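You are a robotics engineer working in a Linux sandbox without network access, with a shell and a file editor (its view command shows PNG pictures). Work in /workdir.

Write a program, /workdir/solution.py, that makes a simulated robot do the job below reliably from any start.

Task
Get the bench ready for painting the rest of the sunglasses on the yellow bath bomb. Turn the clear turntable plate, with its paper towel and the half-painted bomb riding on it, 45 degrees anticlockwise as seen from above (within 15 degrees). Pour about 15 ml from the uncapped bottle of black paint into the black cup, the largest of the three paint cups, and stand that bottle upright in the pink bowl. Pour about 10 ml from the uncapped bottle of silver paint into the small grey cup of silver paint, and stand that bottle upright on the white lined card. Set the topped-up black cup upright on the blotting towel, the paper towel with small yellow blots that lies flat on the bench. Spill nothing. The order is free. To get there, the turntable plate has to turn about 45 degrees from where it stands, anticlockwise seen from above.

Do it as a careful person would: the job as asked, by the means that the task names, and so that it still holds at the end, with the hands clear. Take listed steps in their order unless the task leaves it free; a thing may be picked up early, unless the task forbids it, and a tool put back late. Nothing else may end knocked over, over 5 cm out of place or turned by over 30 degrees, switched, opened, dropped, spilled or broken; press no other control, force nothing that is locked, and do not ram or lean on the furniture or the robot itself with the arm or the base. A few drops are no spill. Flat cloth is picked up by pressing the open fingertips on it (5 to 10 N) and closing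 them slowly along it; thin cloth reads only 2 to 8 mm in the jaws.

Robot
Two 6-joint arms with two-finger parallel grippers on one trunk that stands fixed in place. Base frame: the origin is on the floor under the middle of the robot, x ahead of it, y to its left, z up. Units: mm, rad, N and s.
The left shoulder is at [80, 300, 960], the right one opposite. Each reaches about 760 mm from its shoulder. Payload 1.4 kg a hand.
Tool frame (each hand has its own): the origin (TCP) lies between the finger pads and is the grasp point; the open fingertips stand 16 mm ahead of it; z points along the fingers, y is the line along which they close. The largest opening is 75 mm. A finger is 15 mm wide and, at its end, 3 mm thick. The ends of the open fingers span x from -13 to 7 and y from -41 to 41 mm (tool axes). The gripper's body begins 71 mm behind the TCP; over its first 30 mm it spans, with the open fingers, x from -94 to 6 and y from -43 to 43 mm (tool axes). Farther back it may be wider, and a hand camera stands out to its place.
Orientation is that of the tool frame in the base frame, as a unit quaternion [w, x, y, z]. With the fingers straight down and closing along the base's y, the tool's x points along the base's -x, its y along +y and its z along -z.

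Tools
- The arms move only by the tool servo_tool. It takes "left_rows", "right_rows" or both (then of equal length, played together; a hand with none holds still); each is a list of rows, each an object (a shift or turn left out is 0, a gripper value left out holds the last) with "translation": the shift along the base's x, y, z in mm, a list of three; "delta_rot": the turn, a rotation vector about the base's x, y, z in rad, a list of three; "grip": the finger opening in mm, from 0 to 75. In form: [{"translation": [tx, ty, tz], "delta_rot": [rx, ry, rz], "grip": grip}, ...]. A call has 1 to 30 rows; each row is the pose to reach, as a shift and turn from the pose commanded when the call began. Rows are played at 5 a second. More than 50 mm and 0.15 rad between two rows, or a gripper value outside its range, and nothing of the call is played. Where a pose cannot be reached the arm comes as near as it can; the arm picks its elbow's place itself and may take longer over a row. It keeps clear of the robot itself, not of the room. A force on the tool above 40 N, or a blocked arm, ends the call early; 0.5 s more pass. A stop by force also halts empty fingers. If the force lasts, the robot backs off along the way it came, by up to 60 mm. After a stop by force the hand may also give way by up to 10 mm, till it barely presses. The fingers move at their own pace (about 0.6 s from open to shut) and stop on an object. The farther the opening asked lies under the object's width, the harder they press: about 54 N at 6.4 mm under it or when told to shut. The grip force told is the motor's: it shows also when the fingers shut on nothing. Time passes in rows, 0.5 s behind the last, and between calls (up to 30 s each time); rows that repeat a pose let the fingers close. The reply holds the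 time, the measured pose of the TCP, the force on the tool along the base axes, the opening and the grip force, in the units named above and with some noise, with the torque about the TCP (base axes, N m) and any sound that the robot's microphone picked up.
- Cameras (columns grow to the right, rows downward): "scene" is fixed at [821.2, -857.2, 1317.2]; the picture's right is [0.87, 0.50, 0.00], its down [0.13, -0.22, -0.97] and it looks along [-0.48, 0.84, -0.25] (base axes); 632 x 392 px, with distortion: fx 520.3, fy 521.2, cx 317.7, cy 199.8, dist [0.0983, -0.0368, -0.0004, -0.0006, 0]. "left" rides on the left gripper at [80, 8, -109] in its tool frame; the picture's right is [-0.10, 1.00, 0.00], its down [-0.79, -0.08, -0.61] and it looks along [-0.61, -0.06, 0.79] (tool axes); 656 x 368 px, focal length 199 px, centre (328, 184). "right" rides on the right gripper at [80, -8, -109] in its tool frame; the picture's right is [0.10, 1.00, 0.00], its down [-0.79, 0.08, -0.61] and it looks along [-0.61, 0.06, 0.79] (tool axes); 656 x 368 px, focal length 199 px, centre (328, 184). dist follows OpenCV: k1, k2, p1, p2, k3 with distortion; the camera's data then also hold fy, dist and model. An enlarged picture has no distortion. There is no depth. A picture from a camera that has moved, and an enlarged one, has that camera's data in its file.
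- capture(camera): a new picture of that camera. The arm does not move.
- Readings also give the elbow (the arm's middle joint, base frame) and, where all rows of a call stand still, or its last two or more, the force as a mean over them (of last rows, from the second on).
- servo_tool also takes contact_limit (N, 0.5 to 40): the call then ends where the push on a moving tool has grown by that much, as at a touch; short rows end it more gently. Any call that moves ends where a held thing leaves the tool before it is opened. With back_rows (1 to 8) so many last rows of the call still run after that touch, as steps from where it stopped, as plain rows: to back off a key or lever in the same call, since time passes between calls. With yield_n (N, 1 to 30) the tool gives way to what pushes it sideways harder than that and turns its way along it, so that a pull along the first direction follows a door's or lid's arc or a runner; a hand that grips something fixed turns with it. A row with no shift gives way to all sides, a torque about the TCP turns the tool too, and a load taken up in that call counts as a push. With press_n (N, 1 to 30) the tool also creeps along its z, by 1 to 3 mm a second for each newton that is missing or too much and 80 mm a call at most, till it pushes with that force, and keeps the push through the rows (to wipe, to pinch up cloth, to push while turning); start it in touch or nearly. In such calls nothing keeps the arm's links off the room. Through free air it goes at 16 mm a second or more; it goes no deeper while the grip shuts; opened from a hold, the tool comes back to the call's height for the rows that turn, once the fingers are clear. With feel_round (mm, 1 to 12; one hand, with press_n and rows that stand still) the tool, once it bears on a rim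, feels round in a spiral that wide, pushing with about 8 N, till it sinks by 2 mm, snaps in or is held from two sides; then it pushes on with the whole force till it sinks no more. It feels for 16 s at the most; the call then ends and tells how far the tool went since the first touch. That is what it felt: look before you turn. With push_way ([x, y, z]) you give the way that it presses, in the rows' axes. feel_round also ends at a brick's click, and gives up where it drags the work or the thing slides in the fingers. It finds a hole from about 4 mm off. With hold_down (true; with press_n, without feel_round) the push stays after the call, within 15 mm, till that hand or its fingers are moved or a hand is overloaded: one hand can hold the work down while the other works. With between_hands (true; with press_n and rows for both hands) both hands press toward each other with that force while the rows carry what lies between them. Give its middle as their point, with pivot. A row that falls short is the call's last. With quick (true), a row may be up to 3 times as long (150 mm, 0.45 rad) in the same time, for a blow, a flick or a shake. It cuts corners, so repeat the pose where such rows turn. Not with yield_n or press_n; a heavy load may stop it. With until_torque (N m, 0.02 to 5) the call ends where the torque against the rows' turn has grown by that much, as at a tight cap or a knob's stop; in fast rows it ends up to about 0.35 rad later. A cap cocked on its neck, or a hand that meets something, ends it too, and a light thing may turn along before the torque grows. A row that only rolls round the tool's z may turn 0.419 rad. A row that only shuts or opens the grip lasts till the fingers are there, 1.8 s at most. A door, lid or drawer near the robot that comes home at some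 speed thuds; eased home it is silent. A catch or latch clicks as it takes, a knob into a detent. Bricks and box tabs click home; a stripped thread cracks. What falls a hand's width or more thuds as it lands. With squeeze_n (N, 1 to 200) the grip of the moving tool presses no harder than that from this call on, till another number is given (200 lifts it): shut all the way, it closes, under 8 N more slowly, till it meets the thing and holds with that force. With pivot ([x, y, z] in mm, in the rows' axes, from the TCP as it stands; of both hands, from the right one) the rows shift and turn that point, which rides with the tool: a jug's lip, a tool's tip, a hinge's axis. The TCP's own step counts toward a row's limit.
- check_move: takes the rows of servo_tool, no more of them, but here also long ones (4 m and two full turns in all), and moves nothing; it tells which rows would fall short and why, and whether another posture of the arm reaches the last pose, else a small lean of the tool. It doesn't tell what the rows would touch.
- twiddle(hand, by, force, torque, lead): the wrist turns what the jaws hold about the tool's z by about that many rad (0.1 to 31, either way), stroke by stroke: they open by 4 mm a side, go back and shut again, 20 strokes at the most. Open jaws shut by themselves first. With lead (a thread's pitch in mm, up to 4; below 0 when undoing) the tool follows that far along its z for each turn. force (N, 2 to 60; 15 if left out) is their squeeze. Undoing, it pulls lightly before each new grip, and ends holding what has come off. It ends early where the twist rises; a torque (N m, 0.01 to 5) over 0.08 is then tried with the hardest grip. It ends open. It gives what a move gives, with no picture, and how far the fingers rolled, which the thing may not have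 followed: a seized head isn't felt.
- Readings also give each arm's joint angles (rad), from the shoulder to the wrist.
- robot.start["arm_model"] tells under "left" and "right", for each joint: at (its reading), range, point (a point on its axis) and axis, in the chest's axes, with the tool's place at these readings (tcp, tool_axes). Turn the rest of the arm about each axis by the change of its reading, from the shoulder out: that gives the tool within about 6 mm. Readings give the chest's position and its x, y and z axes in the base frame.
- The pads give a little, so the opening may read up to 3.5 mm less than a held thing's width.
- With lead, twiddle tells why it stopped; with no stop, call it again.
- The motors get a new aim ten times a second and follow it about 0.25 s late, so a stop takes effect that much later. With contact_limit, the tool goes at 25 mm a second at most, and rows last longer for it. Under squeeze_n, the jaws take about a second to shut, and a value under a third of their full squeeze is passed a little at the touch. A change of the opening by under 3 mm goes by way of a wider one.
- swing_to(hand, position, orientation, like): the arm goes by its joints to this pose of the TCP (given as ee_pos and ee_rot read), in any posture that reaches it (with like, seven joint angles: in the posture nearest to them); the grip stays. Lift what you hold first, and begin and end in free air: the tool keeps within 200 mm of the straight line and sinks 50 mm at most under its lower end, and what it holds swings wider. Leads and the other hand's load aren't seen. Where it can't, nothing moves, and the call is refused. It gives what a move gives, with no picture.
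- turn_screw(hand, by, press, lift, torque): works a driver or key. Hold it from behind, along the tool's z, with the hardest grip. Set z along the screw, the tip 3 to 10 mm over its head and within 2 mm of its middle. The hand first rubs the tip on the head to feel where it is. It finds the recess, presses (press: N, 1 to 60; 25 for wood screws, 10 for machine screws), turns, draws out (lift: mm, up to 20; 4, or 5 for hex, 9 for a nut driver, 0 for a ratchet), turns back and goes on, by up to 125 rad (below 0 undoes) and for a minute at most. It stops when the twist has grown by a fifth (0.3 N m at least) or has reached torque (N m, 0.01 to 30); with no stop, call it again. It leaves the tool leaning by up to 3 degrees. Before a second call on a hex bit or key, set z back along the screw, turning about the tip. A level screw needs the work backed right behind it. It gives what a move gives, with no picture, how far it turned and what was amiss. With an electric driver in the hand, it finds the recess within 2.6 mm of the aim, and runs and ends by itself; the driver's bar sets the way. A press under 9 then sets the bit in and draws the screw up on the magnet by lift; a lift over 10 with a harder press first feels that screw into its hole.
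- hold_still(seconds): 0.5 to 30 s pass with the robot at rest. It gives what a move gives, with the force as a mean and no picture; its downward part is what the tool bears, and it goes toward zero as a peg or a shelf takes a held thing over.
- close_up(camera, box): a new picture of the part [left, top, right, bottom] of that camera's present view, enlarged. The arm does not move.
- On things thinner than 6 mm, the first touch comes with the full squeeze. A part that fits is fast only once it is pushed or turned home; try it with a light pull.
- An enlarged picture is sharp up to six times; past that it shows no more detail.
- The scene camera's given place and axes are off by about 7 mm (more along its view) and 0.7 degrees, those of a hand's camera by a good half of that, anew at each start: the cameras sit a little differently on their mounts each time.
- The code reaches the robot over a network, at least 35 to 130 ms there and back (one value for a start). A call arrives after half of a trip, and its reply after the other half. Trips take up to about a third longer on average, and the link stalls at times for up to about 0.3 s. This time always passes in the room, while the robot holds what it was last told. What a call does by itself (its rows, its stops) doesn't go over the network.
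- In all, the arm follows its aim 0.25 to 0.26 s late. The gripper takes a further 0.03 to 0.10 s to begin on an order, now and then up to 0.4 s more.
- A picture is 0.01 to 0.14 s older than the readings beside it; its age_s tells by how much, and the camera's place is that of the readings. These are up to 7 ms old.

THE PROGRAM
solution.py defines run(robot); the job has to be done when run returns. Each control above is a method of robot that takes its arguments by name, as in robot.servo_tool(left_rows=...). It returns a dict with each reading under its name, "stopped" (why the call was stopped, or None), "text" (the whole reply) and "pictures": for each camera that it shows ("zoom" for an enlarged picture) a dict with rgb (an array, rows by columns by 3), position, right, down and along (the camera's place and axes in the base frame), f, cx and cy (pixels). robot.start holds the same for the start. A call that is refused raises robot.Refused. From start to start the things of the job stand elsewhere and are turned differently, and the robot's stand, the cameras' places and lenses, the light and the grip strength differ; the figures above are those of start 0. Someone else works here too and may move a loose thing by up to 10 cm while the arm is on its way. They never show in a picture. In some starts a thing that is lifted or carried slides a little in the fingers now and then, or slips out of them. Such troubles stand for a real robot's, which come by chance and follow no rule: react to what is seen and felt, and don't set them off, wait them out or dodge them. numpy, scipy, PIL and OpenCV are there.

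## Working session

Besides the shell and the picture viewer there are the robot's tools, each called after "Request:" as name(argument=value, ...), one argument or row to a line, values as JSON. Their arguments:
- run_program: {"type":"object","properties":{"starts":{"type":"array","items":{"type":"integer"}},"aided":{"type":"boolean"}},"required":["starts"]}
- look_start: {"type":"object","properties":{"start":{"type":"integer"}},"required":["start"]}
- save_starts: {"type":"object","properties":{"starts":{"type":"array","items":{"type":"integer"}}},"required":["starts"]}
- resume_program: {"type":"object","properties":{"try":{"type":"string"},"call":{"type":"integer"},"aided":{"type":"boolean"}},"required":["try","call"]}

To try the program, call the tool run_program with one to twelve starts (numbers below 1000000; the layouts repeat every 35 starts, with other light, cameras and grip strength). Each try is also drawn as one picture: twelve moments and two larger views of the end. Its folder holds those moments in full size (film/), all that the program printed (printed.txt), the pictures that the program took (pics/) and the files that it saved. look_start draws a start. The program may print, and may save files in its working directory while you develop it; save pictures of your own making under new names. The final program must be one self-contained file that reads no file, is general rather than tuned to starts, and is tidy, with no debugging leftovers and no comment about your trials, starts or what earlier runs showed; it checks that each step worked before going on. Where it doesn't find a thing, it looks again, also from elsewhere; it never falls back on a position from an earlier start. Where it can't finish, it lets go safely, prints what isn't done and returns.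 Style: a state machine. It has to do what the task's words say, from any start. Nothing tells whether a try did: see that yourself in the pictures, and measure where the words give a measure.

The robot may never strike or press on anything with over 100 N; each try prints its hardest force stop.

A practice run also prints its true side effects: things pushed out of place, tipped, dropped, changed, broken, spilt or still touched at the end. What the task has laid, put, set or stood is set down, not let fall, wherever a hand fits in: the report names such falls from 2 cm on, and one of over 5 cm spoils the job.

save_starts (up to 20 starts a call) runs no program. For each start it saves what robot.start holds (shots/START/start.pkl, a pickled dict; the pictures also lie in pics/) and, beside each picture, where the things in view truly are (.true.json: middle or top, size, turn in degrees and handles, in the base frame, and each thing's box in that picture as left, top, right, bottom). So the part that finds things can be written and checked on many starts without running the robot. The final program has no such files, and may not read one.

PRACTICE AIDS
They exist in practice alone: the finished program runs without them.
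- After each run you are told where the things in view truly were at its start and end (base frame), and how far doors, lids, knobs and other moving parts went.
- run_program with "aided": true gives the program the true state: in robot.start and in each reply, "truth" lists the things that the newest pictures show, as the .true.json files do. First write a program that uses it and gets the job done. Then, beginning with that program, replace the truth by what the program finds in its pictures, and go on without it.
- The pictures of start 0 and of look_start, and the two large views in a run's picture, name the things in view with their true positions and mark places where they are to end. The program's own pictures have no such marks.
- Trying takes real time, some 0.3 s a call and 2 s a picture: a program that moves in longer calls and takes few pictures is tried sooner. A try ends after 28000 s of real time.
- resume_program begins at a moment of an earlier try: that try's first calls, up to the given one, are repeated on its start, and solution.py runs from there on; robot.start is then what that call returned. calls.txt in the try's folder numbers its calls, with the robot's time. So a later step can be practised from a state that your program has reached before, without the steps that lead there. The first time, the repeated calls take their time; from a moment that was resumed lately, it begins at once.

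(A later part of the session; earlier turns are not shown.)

Request:
run_program(
  starts=[2,3,5,6,7,9,11,12,26,28],
  aided=true,
)

```text
start 2: the program ran to its end; ended at 591 s after 422 calls; force stops 0; side effects: black cup is still touched; picture: runs/011_start2/film.png
truly, at the start (base frame, mm): turntable plate middle [772.0, -29.0, 916.0], turned to 0.0 degrees (shut 0.0, open 360.0); black paint bottle middle [549.0, 286.0, 951.0], turned 48.0 degrees; black paint cup middle [499.0, 50.0, 918.0], turned 88.0 degrees; pink weighing bowl middle [396.0, 184.0, 926.0], turned -20.0 degrees; silver paint bottle middle [522.0, -216.0, 951.0], turned 4.0 degrees; silver paint cup middle [410.0, 35.0, 914.0], turned -50.0 degrees; batch card middle [421.0, -123.0, 901.0], turned -86.0 degrees; blotting paper towel middle [719.0, 149.0, 900.0], its own corners [[605.0, 225.0, 900.0], [605.0, 75.0, 900.0], [833.0, 74.0, 900.0], [833.0, 224.0, 900.0]], 100% lying open; lid middle [500.0, 360.0, 907.0], turned -90.0 degrees; lid middle [500.0, -320.0, 907.0], turned -90.0 degrees; stirring stick middle [670.0, 265.0, 901.0], turned -12.0 degrees; blue mould plunger middle [640.0, -445.0, 932.0], turned -90.0 degrees; unpainted bath bomb middle [670.0, 485.0, 935.0], turned -145.0 degrees; mint green paintbrush middle [637.0, 55.0, 904.0], turned -12.0 degrees
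truly, at the end (base frame, mm): turntable plate middle [773.0, -29.0, 916.0], turned to 50.5 degrees (shut 0.0, open 360.0); black paint bottle middle [396.0, 181.0, 958.0], turned 89.0 degrees; black paint cup middle [500.0, 50.0, 918.0], turned 87.0 degrees; pink weighing bowl middle [396.0, 184.0, 926.0], turned -19.0 degrees; silver paint bottle middle [421.0, -120.0, 954.0], turned 64.0 degrees; silver paint cup middle [410.0, 35.0, 914.0], turned -50.0 degrees; batch card middle [422.0, -123.0, 901.0], turned -86.0 degrees; blotting paper towel middle [719.0, 149.0, 900.0], its own corners [[605.0, 225.0, 900.0], [605.0, 75.0, 900.0], [833.0, 74.0, 900.0], [833.0, 224.0, 900.0]], 100% lying open; mint green paintbrush middle [637.0, 55.0, 904.0], turned -12.0 degrees; stirring stick middle [670.0, 265.0, 901.0], turned -12.0 degrees; half-painted bath bomb middle [768.0, -32.0, 936.0], turned -48.0 degrees; sprayed paper towel middle [768.0, -37.0, 918.0], its own corners [[682.0, -107.0, 916.0], [815.0, -137.0, 914.0], [854.0, 32.0, 918.0], [720.0, 63.0, 919.0]], 100% lying open; turntable middle [773.0, -29.0, 905.0], turned -59.0 degrees; lid middle [500.0, 360.0, 907.0], turned -90.0 degrees; lid middle [500.0, -320.0, 907.0], turned -90.0 degrees; brown paint cup middle [822.0, 183.0, 914.0], turned -90.0 degrees
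truly, parts that move: turntable plate turns from 0 (shut) to 360 (open) degrees: 0 at the start, 0 to 50.5 on the way, 50.5 at the end
POUR: the silver bottle has slid in the fingers
PUT_BACK: the silver bottle has slid in the fingers
POUR: the silver bottle has slid in the fingers
dose 7.0 84.8; dose 8.1 85.7; dose 12.1 86.1; dose 11.7 86.5; dose 13.7 87.3; PICK: the black cup has slid in the fingers
PUT_BACK: there is no room to set down the black cup
PUT_BACK: there is no room to set down the black cup
PUT_BACK: there is no room to set down the black cup
PUT_BACK: there is no room to set down the black cup
PUT_BACK: there is no room to set down the black cup
PUT_BACK: there is no room to set down the black cup
PUT_BACK: there is no room to set down the black cup
PUT_BACK: there is no room to set down the black cup
PUT_BACK: there is no room to set down the black cup
PUT_BACK: there is no room to set down the black cup
PUT_BACK: there is no room to set down the black cup
PUT_BACK: there is no room to set down the black cup
FINISH: there is no room to set down the black cup
Not done: the black cup does not stand on the blotting towel.
clock 590.6 pics 178
real s 1767 cpu 102

start 3: the program ran to its end; ended at 726 s after 503 calls; force stops 0; side effects: none; picture: runs/011_start3/film.png
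truly, at the start (base frame, mm): turntable plate middle [772.0, 71.0, 916.0], turned to 0.0 degrees (shut 0.0, open 360.0); black paint bottle middle [443.0, 406.0, 951.0], turned 138.0 degrees; black paint cup middle [539.0, 267.0, 918.0], turned 84.0 degrees; pink weighing bowl middle [402.0, 278.0, 926.0], turned -88.0 degrees; silver paint bottle middle [537.0, -20.0, 951.0], turned -90.0 degrees; silver paint cup middle [473.0, 79.0, 914.0], turned -49.0 degrees; batch card middle [488.0, -120.0, 901.0], turned -35.0 degrees; blotting paper towel middle [719.0, 249.0, 900.0], its own corners [[605.0, 325.0, 900.0], [605.0, 175.0, 900.0], [833.0, 174.0, 900.0], [833.0, 324.0, 900.0]], 100% lying open; lid middle [500.0, 460.0, 907.0], turned -90.0 degrees; lid middle [500.0, -220.0, 907.0], turned -90.0 degrees; mint green paintbrush middle [637.0, 155.0, 904.0], turned -12.0 degrees; stirring stick middle [670.0, 365.0, 901.0], turned -12.0 degrees; blue mould plunger middle [640.0, -345.0, 932.0], turned -90.0 degrees; teaspoon middle [655.0, -485.0, 907.0], turned -6.0 degrees
truly, at the end (base frame, mm): turntable plate middle [773.0, 71.0, 916.0], turned to 48.2 degrees (shut 0.0, open 360.0); black paint bottle middle [405.0, 275.0, 958.0], turned -133.0 degrees; black paint cup middle [680.0, 249.0, 919.0], turned 155.0 degrees; pink weighing bowl middle [402.0, 278.0, 926.0], turned -88.0 degrees; silver paint bottle middle [490.0, -120.0, 954.0], turned -119.0 degrees; silver paint cup middle [473.0, 79.0, 914.0], turned -49.0 degrees; batch card middle [490.0, -122.0, 901.0], turned -35.0 degrees; blotting paper towel middle [719.0, 249.0, 900.0], its own corners [[605.0, 325.0, 900.0], [604.0, 175.0, 900.0], [832.0, 173.0, 901.0], [833.0, 323.0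, 900.0]], 100% lying open; lid middle [500.0, -220.0, 907.0], turned -90.0 degrees; lid middle [500.0, 460.0, 907.0], turned -90.0 degrees; blue mould plunger middle [640.0, -345.0, 932.0], turned -90.0 degrees
truly, parts that move: turntable plate turns from 0 (shut) to 360 (open) degrees: 0 at the start, 0 to 48.2 on the way, 48.2 at the end; kitchen scale tare button slides from 0 (shut) to 2 (open) mm: -0 at the start, -0 to -0 on the way, -0 at the end
dose 4.3 84.4; dose 7.8 85.7; dose 9.1 86.5; dose 10.6 86.5; POUR: the black bottle has slid in the fingers
dose 10.4 86.5; POUR: the black bottle has slid in the fingers
PUT_BACK: the black bottle has slid in the fingers
PUT_BACK: the black bottle has slid in the fingers
dose 10.6 86.5; POUR: the black bottle has slid in the fingers
dose 10.4 86.5; dose 14.1 87.9; The bench is ready for painting.
clock 724.9 pics 225
real s 2183 cpu 111

start 5: the program ran to its end; ended at 519 s after 364 calls; force stops 0; side effects: black bottle tipped; spilled 6 ml or g; something was spilt; picture: runs/011_start5/film.png
truly, at the start (base frame, mm): turntable plate middle [772.0, -29.0, 916.0], turned to 0.0 degrees (shut 0.0, open 360.0); black paint bottle middle [513.0, 209.0, 951.0], turned -92.0 degrees; black paint cup middle [414.0, 57.0, 918.0], turned 110.0 degrees; pink weighing bowl middle [364.0, 197.0, 926.0], turned 41.0 degrees; silver paint bottle middle [397.0, -125.0, 951.0], turned -70.0 degrees; silver paint cup middle [512.0, -66.0, 914.0], turned -10.0 degrees; batch card middle [378.0, -286.0, 901.0], turned 170.0 degrees; blotting paper towel middle [719.0, 149.0, 900.0], its own corners [[605.0, 225.0, 900.0], [605.0, 75.0, 900.0], [833.0, 74.0, 900.0], [833.0, 224.0, 900.0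]], 100% lying open; lid middle [500.0, 360.0, 907.0], turned -90.0 degrees; lid middle [500.0, -320.0, 907.0], turned -90.0 degrees; stirring stick middle [670.0, 265.0, 901.0], turned -12.0 degrees; blue mould plunger middle [640.0, -445.0, 932.0], turned -90.0 degrees; unpainted bath bomb middle [670.0, 485.0, 935.0], turned -145.0 degrees; mint green paintbrush middle [637.0, 55.0, 904.0], turned -12.0 degrees
truly, at the end (base frame, mm): turntable plate middle [772.0, -29.0, 916.0], turned to 52.5 degrees (shut 0.0, open 360.0); black paint bottle middle [541.0, 208.0, 919.0], turned -86.0 degrees; black paint cup middle [414.0, 57.0, 918.0], turned 110.0 degrees; pink weighing bowl middle [364.0, 197.0, 926.0], turned 41.0 degrees; silver paint bottle middle [381.0, -287.0, 954.0], turned -91.0 degrees; silver paint cup middle [512.0, -66.0, 914.0], turned -11.0 degrees; batch card middle [381.0, -286.0, 901.0], turned 170.0 degrees; blotting paper towel middle [719.0, 149.0, 900.0], its own corners [[605.0, 225.0, 900.0], [605.0, 75.0, 900.0], [833.0, 74.0, 900.0], [833.0, 224.0, 900.0]], 100% lying open; lid middle [500.0, -320.0, 907.0], turned -90.0 degrees; lid middle [500.0, 360.0, 907.0], turned -90.0 degrees
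truly, parts that move: turntable plate turns from 0 (shut) to 360 (open) degrees: 0 at the start, 0 to 52.5 on the way, 52.5 at the end; kitchen scale tare button slides from 0 (shut) to 2 (open) mm: -0 at the start, -0 to -0 on the way, -0 at the end
dose 7.2 84.9; dose 9.5 85.7; dose 10.4 86.1; POUR: the black bottle has slid in the fingers
PUT_BACK: the black bottle has slid in the fingers
PUT_BACK: the black bottle was not found standing
PICK: the black bottle was not found standing
PICK: the black bottle was not found standing
PICK: the black bottle was not found standing
PICK: the black bottle was not found standing
PICK: the black bottle does not show before the fingers
RECOVER: the black bottle was not found standing
Not done: the black cup has had 10 of 15 ml; the black bottle does not stand on the pink bowl; the black cup does not stand on the blotting towel.
clock 517.8 pics 172
real s 1584 cpu 95

start 6: the program ran to its end; ended at 479 s after 335 calls; force stops 0; side effects: none; picture: runs/011_start6/film.png
truly, at the start (base frame, mm): turntable plate middle [772.0, -29.0, 916.0], turned to 0.0 degrees (shut 0.0, open 360.0); black paint bottle middle [541.0, 210.0, 951.0], turned 103.0 degrees; black paint cup middle [439.0, 82.0, 918.0], turned 127.0 degrees; pink weighing bowl middle [430.0, 223.0, 926.0], turned -64.0 degrees; silver paint bottle middle [457.0, -65.0, 951.0], turned -111.0 degrees; silver paint cup middle [520.0, -30.0, 914.0], turned -90.0 degrees; batch card middle [352.0, -164.0, 901.0], turned -156.0 degrees; blotting paper towel middle [719.0, 149.0, 900.0], its own corners [[605.0, 225.0, 900.0], [605.0, 75.0, 900.0], [833.0, 74.0, 900.0], [833.0, 224.0, 900.0]], 100% lying open; lid middle [500.0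, 360.0, 907.0], turned -90.0 degrees; lid middle [500.0, -320.0, 907.0], turned -90.0 degrees; stirring stick middle [670.0, 265.0, 901.0], turned -12.0 degrees; blue mould plunger middle [640.0, -445.0, 932.0], turned -90.0 degrees; mint green paintbrush middle [637.0, 55.0, 904.0], turned -12.0 degrees
truly, at the end (base frame, mm): turntable plate middle [772.0, -29.0, 916.0], turned to 48.1 degrees (shut 0.0, open 360.0); black paint bottle middle [432.0, 220.0, 958.0], turned 172.0 degrees; black paint cup middle [655.0, 151.0, 919.0], turned 148.0 degrees; pink weighing bowl middle [430.0, 223.0, 926.0], turned -64.0 degrees; silver paint bottle middle [353.0, -165.0, 954.0], turned -142.0 degrees; silver paint cup middle [521.0, -30.0, 914.0], turned -90.0 degrees; batch card middle [354.0, -163.0, 901.0], turned -156.0 degrees; blotting paper towel middle [719.0, 149.0, 900.0], its own corners [[605.0, 225.0, 900.0], [605.0, 75.0, 900.0], [833.0, 74.0, 901.0], [833.0, 224.0, 900.0]], 100% lying open; lid middle [500.0, -320.0, 907.0], turned -90.0 degrees; lid middle [500.0, 360.0, 907.0], turned -90.0 degrees
truly, parts that move: turntable plate turns from 0 (shut) to 360 (open) degrees: 0 at the start, 0 to 48.1 on the way, 48.1 at the end
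CHOOSE: the other lid does not show where it was
dose 7.7 85.1; dose 11.0 85.9; dose 11.7 86.4; dose 12.6 87.1; POUR: the other lid does not show where it was
dose 12.6 87.1; dose 14.8 88.0; The bench is ready for painting.
clock 477.6 pics 137
real s 1559 cpu 73

start 7: the program ran to its end; ended at 640 s after 436 calls; force stops 0; side effects: none; picture: runs/011_start7/film.png
truly, at the start (base frame, mm): turntable plate middle [772.0, -79.0, 916.0], turned to 0.0 degrees (shut 0.0, open 360.0); black paint bottle middle [522.0, 125.0, 951.0], turned -4.0 degrees; black paint cup middle [432.0, -41.0, 918.0], turned 48.0 degrees; pink weighing bowl middle [396.0, 207.0, 926.0], turned 98.0 degrees; silver paint bottle middle [525.0, -315.0, 951.0], turned -94.0 degrees; silver paint cup middle [545.0, -63.0, 914.0], turned -12.0 degrees; batch card middle [373.0, -243.0, 901.0], turned 51.0 degrees; blotting paper towel middle [719.0, 99.0, 900.0], its own corners [[605.0, 175.0, 900.0], [605.0, 25.0, 900.0], [833.0, 24.0, 900.0], [833.0, 174.0, 900.0]], 100% lying open; lid middle [500.0, 310.0, 907.0], turned -90.0 degrees; lid middle [500.0, -370.0, 907.0], turned -90.0 degrees; stirring stick middle [670.0, 215.0, 901.0], turned -12.0 degrees; unpainted bath bomb middle [670.0, 435.0, 935.0], turned -145.0 degrees; blue mould plunger middle [640.0, -495.0, 932.0], turned -90.0 degrees; finished bath bomb middle [665.0, 545.0, 935.0], turned -148.0 degrees
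truly, at the end (base frame, mm): turntable plate middle [772.0, -79.0, 916.0], turned to 45.9 degrees (shut 0.0, open 360.0); black paint bottle middle [399.0, 210.0, 958.0], turned 5.0 degrees; black paint cup middle [636.0, 99.0, 919.0], turned 97.0 degrees; pink weighing bowl middle [396.0, 207.0, 926.0], turned 98.0 degrees; silver paint bottle middle [375.0, -244.0, 954.0], turned -94.0 degrees; silver paint cup middle [545.0, -63.0, 914.0], turned -12.0 degrees; batch card middle [375.0, -243.0, 901.0], turned 50.0 degrees; blotting paper towel middle [719.0, 99.0, 900.0], its own corners [[605.0, 175.0, 900.0], [605.0, 25.0, 900.0], [833.0, 24.0, 900.0], [833.0, 174.0, 900.0]], 100% lying open; lid middle [500.0, 310.0, 907.0], turned -90.0 degrees; lid middle [500.0, -370.0, 907.0], turned -90.0 degrees
truly, parts that move: turntable plate turns from 0 (shut) to 360 (open) degrees: 0 at the start, 0 to 45.9 on the way, 45.9 at the end
dose 5.5 85.1; dose 11.3 86.4; PICK: the black bottle has slid in the fingers
dose 9.0 86.7; POUR: the black bottle has slid in the fingers
dose 10.7 86.7; POUR: the black bottle has slid in the fingers
POUR: there is no room to pour into the black cup
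dose 10.0 86.7; dose 13.4 88.0; dose 19.2 88.3; The bench is ready for painting.
clock 638.2 pics 187
real s 1897 cpu 93

start 9: the program ran to its end; ended at 746 s after 474 calls; force stops 0; side effects: none; picture: runs/011_start9/film.png
truly, at the start (base frame, mm): turntable plate middle [772.0, -29.0, 916.0], turned to 0.0 degrees (shut 0.0, open 360.0); black paint bottle middle [519.0, 177.0, 951.0], turned 149.0 degrees; black paint cup middle [411.0, 69.0, 918.0], turned 59.0 degrees; pink weighing bowl middle [355.0, 259.0, 926.0], turned -143.0 degrees; silver paint bottle middle [423.0, -50.0, 951.0], turned 101.0 degrees; silver paint cup middle [539.0, -68.0, 914.0], turned -90.0 degrees; batch card middle [522.0, -194.0, 901.0], turned -65.0 degrees; blotting paper towel middle [719.0, 149.0, 900.0], its own corners [[605.0, 225.0, 900.0], [605.0, 75.0, 900.0], [833.0, 74.0, 900.0], [833.0, 224.0, 900.0]], 100% lying open; lid middle [500.0, 360.0, 907.0], turned -90.0 degrees; lid middle [500.0, -320.0, 907.0], turned -90.0 degrees; stirring stick middle [670.0, 265.0, 901.0], turned -12.0 degrees; blue mould plunger middle [640.0, -445.0, 932.0], turned -90.0 degrees; unpainted bath bomb middle [670.0, 485.0, 935.0], turned -145.0 degrees; mint green paintbrush middle [637.0, 55.0, 904.0], turned -12.0 degrees
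truly, at the end (base frame, mm): turntable plate middle [774.0, -30.0, 916.0], turned to 45.8 degrees (shut 0.0, open 360.0); black paint bottle middle [357.0, 259.0, 958.0], turned 169.0 degrees; black paint cup middle [681.0, 149.0, 919.0], turned -109.0 degrees; pink weighing bowl middle [355.0, 259.0, 926.0], turned -143.0 degrees; silver paint bottle middle [523.0, -194.0, 954.0], turned 84.0 degrees; silver paint cup middle [539.0, -68.0, 914.0], turned -90.0 degrees; batch card middle [524.0, -194.0, 901.0], turned -65.0 degrees; blotting paper towel middle [719.0, 149.0, 900.0], its own corners [[605.0, 225.0, 900.0], [605.0, 75.0, 900.0], [833.0, 74.0, 900.0], [833.0, 224.0, 900.0]], 100% lying open; lid middle [500.0, 360.0, 907.0], turned -90.0 degrees; lid middle [500.0, -320.0, 907.0], turned -90.0 degrees
truly, parts that move: turntable plate turns from 0 (shut) to 360 (open) degrees: 0 at the start, 0 to 46.2 on the way, 45.8 at the end
TURN: the plate has turned by 27 degrees
TURN: the plate has turned by 27 degrees
dose 1.7 85.1; dose 8.3 86.1; dose 11.3 86.8; dose 11.3 86.3; dose 12.6 87.4; dose 15.5 88.5; TURN: the plate has turned by 26 degrees
TURN: the plate has turned by 26 degrees
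TURN: the plate has turned by 26 degrees
TURN: the plate has turned by 26 degrees
Not done: the plate has turned by 26 degrees.
clock 744.9 pics 175
real s 2675 cpu 99

start 11: the program ran to its end; ended at 795 s after 524 calls; force stops 0; side effects: none; picture: runs/011_start11/film.png
truly, at the start (base frame, mm): turntable plate middle [772.0, -29.0, 916.0], turned to 0.0 degrees (shut 0.0, open 360.0); black paint bottle middle [499.0, 185.0, 951.0], turned 38.0 degrees; black paint cup middle [456.0, 81.0, 918.0], turned 49.0 degrees; pink weighing bowl middle [350.0, 266.0, 926.0], turned -91.0 degrees; silver paint bottle middle [486.0, -107.0, 951.0], turned 147.0 degrees; silver paint cup middle [447.0, -21.0, 914.0], turned -130.0 degrees; batch card middle [382.0, -213.0, 901.0], turned 4.0 degrees; blotting paper towel middle [719.0, 149.0, 900.0], its own corners [[605.0, 225.0, 900.0], [605.0, 75.0, 900.0], [833.0, 74.0, 900.0], [833.0, 224.0, 900.0]], 100% lying open; lid middle [500.0, 360.0, 907.0], turned -90.0 degrees; lid middle [500.0, -320.0, 907.0], turned -90.0 degrees; stirring stick middle [670.0, 265.0, 901.0], turned -12.0 degrees; blue mould plunger middle [640.0, -445.0, 932.0], turned -90.0 degrees; unpainted bath bomb middle [670.0, 485.0, 935.0], turned -145.0 degrees; mint green paintbrush middle [637.0, 55.0, 904.0], turned -12.0 degrees
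truly, at the end (base frame, mm): turntable plate middle [773.0, -30.0, 916.0], turned to 46.0 degrees (shut 0.0, open 360.0); black paint bottle middle [353.0, 263.0, 958.0], turned 7.0 degrees; black paint cup middle [673.0, 148.0, 919.0], turned 44.0 degrees; pink weighing bowl middle [350.0, 266.0, 926.0], turned -91.0 degrees; silver paint bottle middle [384.0, -212.0, 954.0], turned 127.0 degrees; silver paint cup middle [447.0, -21.0, 914.0], turned -130.0 degrees; batch card middle [384.0, -212.0, 901.0], turned 4.0 degrees; blotting paper towel middle [719.0, 149.0, 900.0], its own corners [[605.0, 225.0, 900.0], [605.0, 75.0, 900.0], [833.0, 74.0, 900.0], [833.0, 224.0, 900.0]], 100% lying open; lid middle [500.0, 360.0, 907.0], turned -90.0 degrees; lid middle [500.0, -320.0, 907.0], turned -90.0 degrees
truly, parts that move: turntable plate turns from 0 (shut) to 360 (open) degrees: 0 at the start, 0 to 46 on the way, 46 at the end
TURN: the plate has turned by 36 degrees
TURN: the plate has turned by 36 degrees
dose 8.1 84.7; POUR: the silver bottle has slid in the fingers
dose 8.1 84.7; POUR: the silver bottle has slid in the fingers
dose 8.1 84.7; dose 9.8 85.5; dose 12.2 86.5; POUR: the black bottle has slid in the fingers
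dose 12.2 86.5; dose 12.8 87.4; dose 15.3 88.1; TURN: the plate has turned by 36 degrees
TURN: the plate has turned by 36 degrees
TURN: the plate has turned by 34 degrees
TURN: the plate has turned by 36 degrees
Not done: the plate has turned by 36 degrees.
clock 793.3 pics 209
real s 2401 cpu 115

start 12: the program ran to its end; ended at 505 s after 336 calls; force stops 0; side effects: none; picture: runs/011_start12/film.png
truly, at the start (base frame, mm): turntable plate middle [772.0, 71.0, 916.0], turned to 0.0 degrees (shut 0.0, open 360.0); black paint bottle middle [516.0, 360.0, 951.0], turned 16.0 degrees; black paint cup middle [513.0, 273.0, 918.0], turned -57.0 degrees; pink weighing bowl middle [367.0, 184.0, 926.0], turned -70.0 degrees; silver paint bottle middle [486.0, -61.0, 951.0], turned -20.0 degrees; silver paint cup middle [525.0, 51.0, 914.0], turned -42.0 degrees; batch card middle [387.0, -190.0, 901.0], turned 156.0 degrees; blotting paper towel middle [719.0, 249.0, 900.0], its own corners [[605.0, 325.0, 900.0], [605.0, 175.0, 900.0], [833.0, 174.0, 900.0], [833.0, 324.0, 900.0]], 100% lying open; lid middle [500.0, 460.0, 907.0], turned -90.0 degrees; lid middle [500.0, -220.0, 907.0], turned -90.0 degrees; mint green paintbrush middle [637.0, 155.0, 904.0], turned -12.0 degrees; stirring stick middle [670.0, 365.0, 901.0], turned -12.0 degrees; blue mould plunger middle [640.0, -345.0, 932.0], turned -90.0 degrees
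truly, at the end (base frame, mm): turntable plate middle [772.0, 71.0, 916.0], turned to 50.6 degrees (shut 0.0, open 360.0); black paint bottle middle [372.0, 184.0, 958.0], turned 6.0 degrees; black paint cup middle [681.0, 249.0, 919.0], turned -27.0 degrees; pink weighing bowl middle [367.0, 184.0, 926.0], turned -69.0 degrees; silver paint bottle middle [386.0, -193.0, 954.0], turned -25.0 degrees; silver paint cup middle [525.0, 51.0, 914.0], turned -43.0 degrees; batch card middle [387.0, -190.0, 901.0], turned 156.0 degrees; blotting paper towel middle [719.0, 249.0, 900.0], its own corners [[605.0, 325.0, 900.0], [605.0, 175.0, 900.0], [833.0, 174.0, 900.0], [833.0, 324.0, 900.0]], 100% lying open; lid middle [500.0, -220.0, 907.0], turned -90.0 degrees; lid middle [500.0, 460.0, 907.0], turned -90.0 degrees; blue mould plunger middle [640.0, -345.0, 932.0], turned -90.0 degrees
truly, parts that move: turntable plate turns from 0 (shut) to 360 (open) degrees: 0 at the start, 0 to 50.6 on the way, 50.6 at the end; kitchen scale tare button slides from 0 (shut) to 2 (open) mm: -0 at the start, -0 to -0 on the way, -0 at the end
dose 7.5 85.0; dose 8.6 85.6; dose 12.5 86.6; dose 11.3 86.4; dose 12.4 87.3; dose 15.1 88.2; The bench is ready for painting.
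clock 503.8 pics 135
real s 1627 cpu 71

start 26: the program ran to its end; ended at 610 s after 424 calls; force stops 0; side effects: none; picture: runs/011_start26/film.png
truly, at the start (base frame, mm): turntable plate middle [772.0, -429.0, 916.0], turned to 0.0 degrees (shut 0.0, open 360.0); black paint bottle middle [447.0, -96.0, 951.0], turned 74.0 degrees; black paint cup middle [467.0, -324.0, 918.0], turned 9.0 degrees; pink weighing bowl middle [379.0, -210.0, 926.0], turned -85.0 degrees; silver paint bottle middle [484.0, -501.0, 951.0], turned -126.0 degrees; silver paint cup middle [463.0, -426.0, 914.0], turned -13.0 degrees; batch card middle [487.0, -617.0, 901.0], turned -123.0 degrees; blotting paper towel middle [719.0, -251.0, 900.0], its own corners [[605.0, -175.0, 900.0], [605.0, -325.0, 900.0], [833.0, -326.0, 900.0], [833.0, -176.0, 900.0]], 100% lying open; round bath bomb middle [665.0, 315.0, 947.0], turned -90.0 degrees; finished bath bomb middle [665.0, 195.0, 935.0], turned -148.0 degrees; lid middle [500.0, -720.0, 907.0], turned -90.0 degrees; lid middle [500.0, -40.0, 907.0], turned -90.0 degrees; blue cleaning cloth middle [651.0, 491.0, 903.0], its own corners [[564.0, 578.0, 903.0], [564.0, 413.0, 904.0], [728.0, 410.0, 908.0], [729.0, 573.0, 903.0]], 100% lying open; mint green paintbrush middle [637.0, -345.0, 904.0], turned -12.0 degrees; unpainted bath bomb middle [670.0, 85.0, 935.0], turned -145.0 degrees
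truly, at the end (base frame, mm): turntable plate middle [772.0, -429.0, 916.0], turned to 44.0 degrees (shut 0.0, open 360.0); black paint bottle middle [381.0, -206.0, 958.0], turned 75.0 degrees; black paint cup middle [694.0, -251.0, 919.0], turned -11.0 degrees; pink weighing bowl middle [379.0, -210.0, 926.0], turned -85.0 degrees; silver paint bottle middle [490.0, -617.0, 954.0], turned -115.0 degrees; silver paint cup middle [463.0, -426.0, 914.0], turned -13.0 degrees; batch card middle [488.0, -617.0, 901.0], turned -123.0 degrees; blotting paper towel middle [719.0, -251.0, 900.0], its own corners [[605.0, -175.0, 900.0], [605.0, -325.0, 900.0], [833.0, -326.0, 901.0], [833.0, -176.0, 900.0]], 100% lying open; lid middle [500.0, -40.0, 907.0], turned -90.0 degrees; mint green paintbrush middle [637.0, -345.0, 904.0], turned -12.0 degrees; round bath bomb middle [665.0, 315.0, 947.0], turned -90.0 degrees
truly, parts that move: turntable plate turns from 0 (shut) to 360 (open) degrees: 0 at the start, 0 to 44 on the way, 44 at the end
dose 2.6 84.5; dose 7.8 85.8; POUR: the silver bottle has slid in the fingers
PUT_BACK: the silver bottle has slid in the fingers
dose 8.0 85.8; dose 8.0 86.3; POUR: the silver bottle has slid in the fingers
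PUT_BACK: the silver bottle has slid in the fingers
dose 7.8 86.3; dose 13.4 87.1; dose 11.3 86.3; dose 14.4 87.4; The bench is ready for painting.
clock 609.2 pics 181
real s 2023 cpu 92

start 28: the program ran to its end; ended at 462 s after 317 calls; force stops 0; side effects: none; picture: runs/011_start28/film.png
truly, at the start (base frame, mm): turntable plate middle [822.0, 21.0, 916.0], turned to 0.0 degrees (shut 0.0, open 360.0); black paint bottle middle [587.0, 172.0, 951.0], turned -3.0 degrees; black paint cup middle [501.0, 113.0, 918.0], turned -33.0 degrees; pink weighing bowl middle [405.0, 280.0, 926.0], turned -2.0 degrees; silver paint bottle middle [534.0, -49.0, 951.0], turned -96.0 degrees; silver paint cup middle [441.0, 5.0, 914.0], turned 117.0 degrees; batch card middle [402.0, -108.0, 901.0], turned 4.0 degrees; blotting paper towel middle [769.0, 199.0, 900.0], its own corners [[655.0, 275.0, 900.0], [655.0, 125.0, 900.0], [883.0, 124.0, 900.0], [883.0, 274.0, 900.0]], 100% lying open; lid middle [550.0, -270.0, 907.0], turned -90.0 degrees; lid middle [550.0, 410.0, 907.0], turned -90.0 degrees; blue mould plunger middle [690.0, -395.0, 932.0], turned -90.0 degrees; blue mould sleeve middle [750.0, -290.0, 937.0], turned -90.0 degrees
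truly, at the end (base frame, mm): turntable plate middle [823.0, 21.0, 916.0], turned to 47.9 degrees (shut 0.0, open 360.0); black paint bottle middle [408.0, 280.0, 958.0], turned -43.0 degrees; black paint cup middle [694.0, 192.0, 919.0], turned -34.0 degrees; pink weighing bowl middle [405.0, 280.0, 926.0], turned -2.0 degrees; silver paint bottle middle [402.0, -105.0, 954.0], turned -126.0 degrees; silver paint cup middle [441.0, 5.0, 914.0], turned 117.0 degrees; batch card middle [402.0, -108.0, 901.0], turned 4.0 degrees; blotting paper towel middle [769.0, 199.0, 900.0], its own corners [[655.0, 275.0, 900.0], [655.0, 125.0, 900.0], [883.0, 124.0, 900.0], [883.0, 274.0, 900.0]], 100% lying open; lid middle [550.0, -270.0, 907.0], turned -90.0 degrees; lid middle [550.0, 410.0, 907.0], turned -90.0 degrees
truly, parts that move: turntable plate turns from 0 (shut) to 360 (open) degrees: 0 at the start, 0 to 47.9 on the way, 47.9 at the end; kitchen scale tare button slides from 0 (shut) to 2 (open) mm: -0 at the start, -0 to -0 on the way, -0 at the end
dose 8.5 84.8; dose 11.5 85.5; dose 10.8 86.1; dose 13.7 87.4; dose 14.4 87.7; The bench is ready for painting.
clock 460.9 pics 127
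real s 1512 cpu 67
```

```bash
cd /workdir && wc -l src/*.py && ls runs | tail -30
```

```text
  217 src/p1_geometry.py
  228 src/p2_views.py
  333 src/p3_find.py
  243 src/p4_plan.py
  220 src/p5_arm.py
  198 src/p6_eyes.py
  327 src/p7_job.py
 1766 total
005_start21
005_start28
005_start4
005_start8
006_start0
007_start17
007_start18
007_start2
008_start0
008_start1
008_start10
009_start0
009_start1
009_start10
010_start0
010_start1
010_start10
010_start21
010_start4
010_start8
011_start11
011_start12
011_start2
011_start26
011_start28
011_start3
011_start5
011_start6
011_start7
011_start9
```

```bash
cd /workdir && cat src/p7*.py
```

```text
# ---------------------------------------------------------------- the job

PLATE_TURN, PLATE_SLACK = 45 * DEG, 9 * DEG
POUR_ONSET, ML_A_RADIAN, MOST_MORE_TILT = 81.9 * DEG, 3.4 / DEG, 1.4 * DEG
ML_SLACK, POUR_SECONDS = 1.3, 4.0
SURVEY_SWINGS = (0.0, 0.2, -0.2)
MOST_TROUBLES, MOST_STEPS = 6, 80


class State(enum.Enum):
    SURVEY, CHOOSE, TURN, PICK, POUR, PLACE, PUT_BACK, RECOVER, FINISH = range(9)


@dataclass(eq=False)
class Dose:
    """Paint to be poured, in portions that each aim a little short of what is missing."""
    cup: Thing
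    wanted: float
    before: float = None
    poured: float = 0.0
    last_tilt: float = 0.0

    @property
    def done(self):
        return self.poured > self.wanted - ML_SLACK

    @property
    def next_tilt(self):
        more = (self.wanted - self.poured) / ML_A_RADIAN
        return self.last_tilt + min(more, MOST_MORE_TILT) if self.last_tilt else POUR_ONSET + more

    def note(self, in_cup):
        if not self.last_tilt:
            self.before = in_cup
        self.poured = in_cup - self.before


@dataclass(eq=False)
class Errand:
    """A thing to be stood on its goal, after its dose is poured, and after the dose that it waits for."""
    thing: Thing
    goal: Thing
    dose: Dose = None
    waits_for: Dose = None
    troubles: float = 0.0

    @property
    def ready(self):
        return self.waits_for is None or self.waits_for.done

    def undone(self):
        left = []
        if self.dose and not self.dose.done:
            left.append(f"the {self.dose.cup.name} has had {self.dose.poured:.0f} of {self.dose.wanted:.0f} ml")
        offset = carry(np.linalg.inv(self.goal.pose), self.thing.place[None])[0, :2]
        sides = self.goal.shape.sides
        on_goal = all(np.abs(offset) < np.array(sides) / 2 - self.thing.shape.wall[0][0]) if sides else norm(offset) < 20
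        if self.thing.lost or not on_goal:
            left.append(f"the {self.thing.name} does not stand on the {self.goal.name}")
        return left


class PlateErrand:
    def __init__(self, plate):
        self.thing, self.wanted, self.troubles = plate, yaw(plate.pose) + PLATE_TURN, 0.0

    @property
    def missing(self):
        return wrapped(self.wanted - yaw(self.thing.pose))

    @property
    def ready(self):
        return self.missing > 0

    def undone(self):
        if -1.5 * PLATE_SLACK < self.missing < PLATE_SLACK:
            return []
        return [f"the plate has turned by {(PLATE_TURN - self.missing) / DEG:.0f} degrees"]


def cheapest(options, what):
    """The option with the least cost, which stands first in each, without that cost."""
    cost, *choice = min(options, key=lambda option: option[0])
    if not np.isfinite(cost):
        raise NoRoom(f"there is no room to {what}")
    return choice


class Job:
    """The state machine. Each state has a method of its name, which returns the next state."""

    def __init__(self, robot):
        self.bench = Bench(robot)
        self.troubles = (Trouble, robot.Refused)
        self.errands = []
        self.errand = self.arm = None
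        self.surveys = 0

    def run(self):
        state = State.SURVEY
        for _ in range(MOST_STEPS):
            if state is State.FINISH:
                break
            try:
                state = getattr(self, state.name.lower())()
            except self.troubles as trouble:
                print(f"{state.name}: {trouble}")
                state = self.after(trouble, state)
        self.finish()

    def after(self, trouble, state):
        if state is State.SURVEY:
            return State.SURVEY if self.surveys < len(SURVEY_SWINGS) else State.FINISH
        self.errand.troubles += 0.4 if isinstance(trouble, Moved) else 1
        if self.errand.troubles > 2 * MOST_TROUBLES:
            return State.FINISH
        cramped = isinstance(trouble, NoRoom) and self.arm.load and state in (State.POUR, State.PLACE)
        return State.PUT_BACK if cramped else State.RECOVER

    def use(self, arm):
        self.bench.park(self.bench.other(arm))
        self.arm = arm

    def survey(self):
        self.surveys += 1
        self.bench.find_things(self.bench.survey(SURVEY_SWINGS[self.surveys - 1]))
        things = self.bench.things
        black_paint = Dose(things["black cup"], 15.0)
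        self.errands = [PlateErrand(things["turntable"]),
                        Errand(things["silver bottle"], things["card"], Dose(things["silver cup"], 10.0)),
                        Errand(things["black bottle"], things["pink bowl"], black_paint),
                        Errand(things["black cup"], things["blotting towel"], waits_for=black_paint)]
        self.errand, self.arm = self.errands[0], self.bench.arms[0]
        return State.CHOOSE

    def choose(self):
        self.bench.park(self.arm)
        self.bench.watch_all()
        left = [e for e in self.errands if e.undone() and e.ready and e.troubles < MOST_TROUBLES]
        if not left:
            return State.FINISH
        self.errand = min(left, key=lambda errand: errand.troubles // 2)
        return State.TURN if isinstance(self.errand, PlateErrand) else State.PICK

    def turn(self):
        """Pushes the plate round by its bare side, with the fingers shut."""
        bench, plate, angle = self.bench, self.errand.thing, self.errand.missing
        orientation, arm = cheapest([(*bench.planner.pushes(arm, plate, angle), arm) for arm in bench.arms],
                                    "push the plate")
        self.use(arm)
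        arc = pushing_pose(plate, np.linspace(0, angle, 12), orientation)
        before, after = pushing_pose(plate, [0, angle], orientation, PLATE_RUN_UP)
        arm.grip(0.0, squeeze_n=20.0)
        bench.go(arm, arm.solve(shift(0, 0, 50) @ before))
        bench.watch(arm)
        arm.move(shift(0, 0, 12) @ before, pace=GENTLE)
        bench.watch(arm)
        arm.move(before, pace=GENTLE)
        arm.settle(before, within=2.5)
        arm.move(*arc, pace=GENTLE)
        bench.view(arm)
        arm.move(after, shift(0, 0, 10) @ after, pace=GENTLE)
        arm.move(shift(0, 0, 50) @ after)
        plate.pose = plate.pose @ turn("z", angle)
        pivot = plate.place
        bench.inspect(arm, plate)
        plate.pose[:3, 3] = pivot
        if self.errand.undone():
            raise Trouble(self.errand.undone()[0])
        return State.CHOOSE

    def ways_to_pick(self, arm):
        """For each grip, the cost of the whole errand, the arm, the grip, and the thing's pose for it."""
        planner, thing, dose = self.bench.planner, self.errand.thing, self.errand.dose
        grips = HANDLING[thing.shape].grips
        costs, poses = planner.stands(arm, thing, grips, [thing.place])
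        costs += planner.stands(arm, thing, grips, *planner.free_spots(thing, self.errand.goal))[0]
        possible = np.isfinite(costs)
        if dose and not dose.done and possible.any():
            costs[possible] += planner.pours(arm, thing, dose.cup, grips[possible])[0]
        return list(zip(costs, itertools.repeat(arm), grips, poses))

    def pick(self):
        bench, thing = self.bench, self.errand.thing
        handling = HANDLING[thing.shape]
        if thing.lost:
            bench.inspect(self.arm, thing)
        arm, grip, thing.pose = cheapest(sum(map(self.ways_to_pick, bench.arms), []), f"handle the {thing.name}")
        self.use(arm)
        arm.grip(handling.opening)
        bench.go(arm, arm.solve(thing.pose @ handling.way_in[0] @ grip))
        bench.sight(arm, thing)
        for way, pace in zip(handling.way_in[1:], (STEADY, handling.pace)):
            arm.move(thing.pose @ way @ grip, pace=pace)
            bench.sight(arm, thing)
            arm.settle(thing.pose @ way @ grip)
        arm.load, arm.hold = thing, np.linalg.inv(grip)
        arm.grip(0.0, squeeze_n=handling.squeeze)
        bench.view(arm)
        arm.hold = np.linalg.inv(arm.pose) @ thing.pose
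        arm.hold[1, 3] = 0
        bench.check_load(arm)
        arm.move(shift(0, 0, 15) @ arm.pose, pace=GENTLE)
        bench.check_load(arm)
        return self.with_load()

    def with_load(self):
        if self.errand.troubles >= MOST_TROUBLES or not self.arm.holds_well():
            return State.PUT_BACK
        return State.POUR if self.errand.dose and not self.errand.dose.done else State.PLACE

    def way_to_pour(self):
        """The best way to pour with the bottle as it is held: a function from tilts to tool poses."""
        arm, cup = self.arm, self.errand.dose.cup
        (heading, spin), = cheapest(zip(*self.bench.planner.pours(arm, arm.load, cup, [np.linalg.inv(arm.hold)])),
                                    f"pour into the {cup.name}")
        return lambda tilt: pouring_pose(cup, heading, spin, tilt) @ np.linalg.inv(arm.hold)

    def pour(self):
        """Measures the paint in the cup, and pours one more portion if that is too little."""
        bench, arm, dose = self.bench, self.arm, self.errand.dose
        dose.note(bench.gauge(arm, dose.cup, arm.solve(self.way_to_pour()(FIRST_TILT))))
        if dose.done:
            return State.PLACE
        if dose.next_tilt > MOST_TILT:
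            raise Trouble(f"too little paint comes out of the {arm.load.name}")
        tool_at = self.way_to_pour()

        def tilt_to(tilt, pace):
            arm.move(*tool_at(np.linspace(lean(arm.pose @ arm.hold), tilt, 9)[1:]), pace=pace)

        bench.go(arm, arm.solve(tool_at(FIRST_TILT)))
        bench.check_load(arm)
        arm.settle(tool_at(FIRST_TILT), within=6.0)
        try:
            tilt_to(SAFE_TILT, STEADY)
            bench.watch(None, bench.other(arm))
            bench.check_load(arm)
            dose.last_tilt = dose.next_tilt
            tilt_to(dose.last_tilt, GENTLE)
            bench.link.wait(POUR_SECONDS)
            dose.last_tilt = lean(arm.pose @ arm.hold)
        finally:
            tilt_to(FIRST_TILT, STEADY)
        return State.POUR

    def way_to_stand(self, goal=None):
        """The best pose in which to let go of the load: upright, or if there is no room for that, nearly."""
        planner, arm, thing = self.bench.planner, self.arm, self.arm.load
        for tips in np.array([[0, 0], [4, -4], [8, -8]]) * DEG:
            tipped = shift(0, 0, thing.shape.wall[0][0] * tips[0]) @ turn("y", np.unique(tips))
            costs, poses = planner.stands(arm, thing, tipped @ np.linalg.inv(arm.hold), *planner.free_spots(thing, goal))
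            if np.isfinite(costs).any():
                return (poses @ tipped)[costs.argmin()]
        raise NoRoom(f"there is no room to set down the {thing.name}")

    def place(self):
        arm, goal = self.arm, self.errand.goal
        self.bench.inspect(arm, goal, arm.solve(shift(0, 0, 100) @ self.way_to_stand(goal) @ np.linalg.inv(arm.hold)))
        self.set_down(self.way_to_stand(goal))
        if self.errand.undone():
            raise Trouble(self.errand.undone()[0])
        return State.CHOOSE

    def put_back(self):
        self.set_down(self.way_to_stand())
        return State.CHOOSE

    def set_down(self, pose):
        """Stands the load at the pose, lets go, and looks whether it stands."""
        bench, arm, thing = self.bench, self.arm, self.arm.load
        handling = HANDLING[thing.shape]

        def tool_at(height):
            return shift(0, 0, height) @ pose @ np.linalg.inv(arm.hold)

        bench.go(arm, arm.solve(tool_at(handling.lift)))
        bench.watch(None, bench.other(arm))
        bench.check_load(arm)
        arm.move(tool_at(18))
        bench.check_load(arm)
        arm.settle(tool_at(8), within=2.0)
        for _ in range(2):
            if arm.pose[2, 3] > tool_at(-1)[2, 3]:
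                arm.move(tool_at(-2.5), pace=GENTLE)
        arm.grip(handling.opening)
        arm.load = None
        thing.pose = shift(0, 0, -thing.shape.wall[0][0] * lean(pose)) @ levelled(pose)
        grip = np.linalg.inv(thing.pose) @ arm.pose
        arm.move(thing.pose @ handling.way_in[1] @ grip, pace=handling.pace)
        arm.move(thing.pose @ handling.way_in[0] @ grip)
        bench.inspect(arm, thing)

    def recover(self):
        """Takes stock after a trouble: what is still held, and where the doubted things are."""
        bench, arm = self.bench, self.arm
        arm.grip(arm.opening)
        if arm.load and not arm.is_holding():
            arm.load.pose = shift(*(arm.pose @ arm.hold)[:2, 3], BENCH)
            bench.doubt(arm.load)
            arm.load = None
            arm.grip(OPEN)
        for thing in list(bench.doubted):
            if arm.load is None:
                self.use(min(bench.arms, key=lambda arm: norm(arm.base[:3, 3] - thing.place)))
            bench.inspect(self.arm, thing)
        return self.with_load() if arm.load else State.CHOOSE

    def finish(self):
        """Sets down whatever is still held, takes the hand away, and tells what is left undone."""
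        if not self.errands:
            print("Not done: nothing was touched, as the bench could not be made out.")
            return
        self.bench.watchful = False
        for step in [self.put_back] * bool(self.arm.load) + [lambda: self.bench.park(self.arm)]:
            try:
                step()
            except self.troubles as trouble:
                print(f"FINISH: {trouble}")
                if self.arm.load:
                    break
        left = [line for errand in self.errands for line in errand.undone()]
        print("Not done: " + "; ".join(left) + "." if left else "The bench is ready for painting.")


def run(robot):
    Job(robot).run()
```

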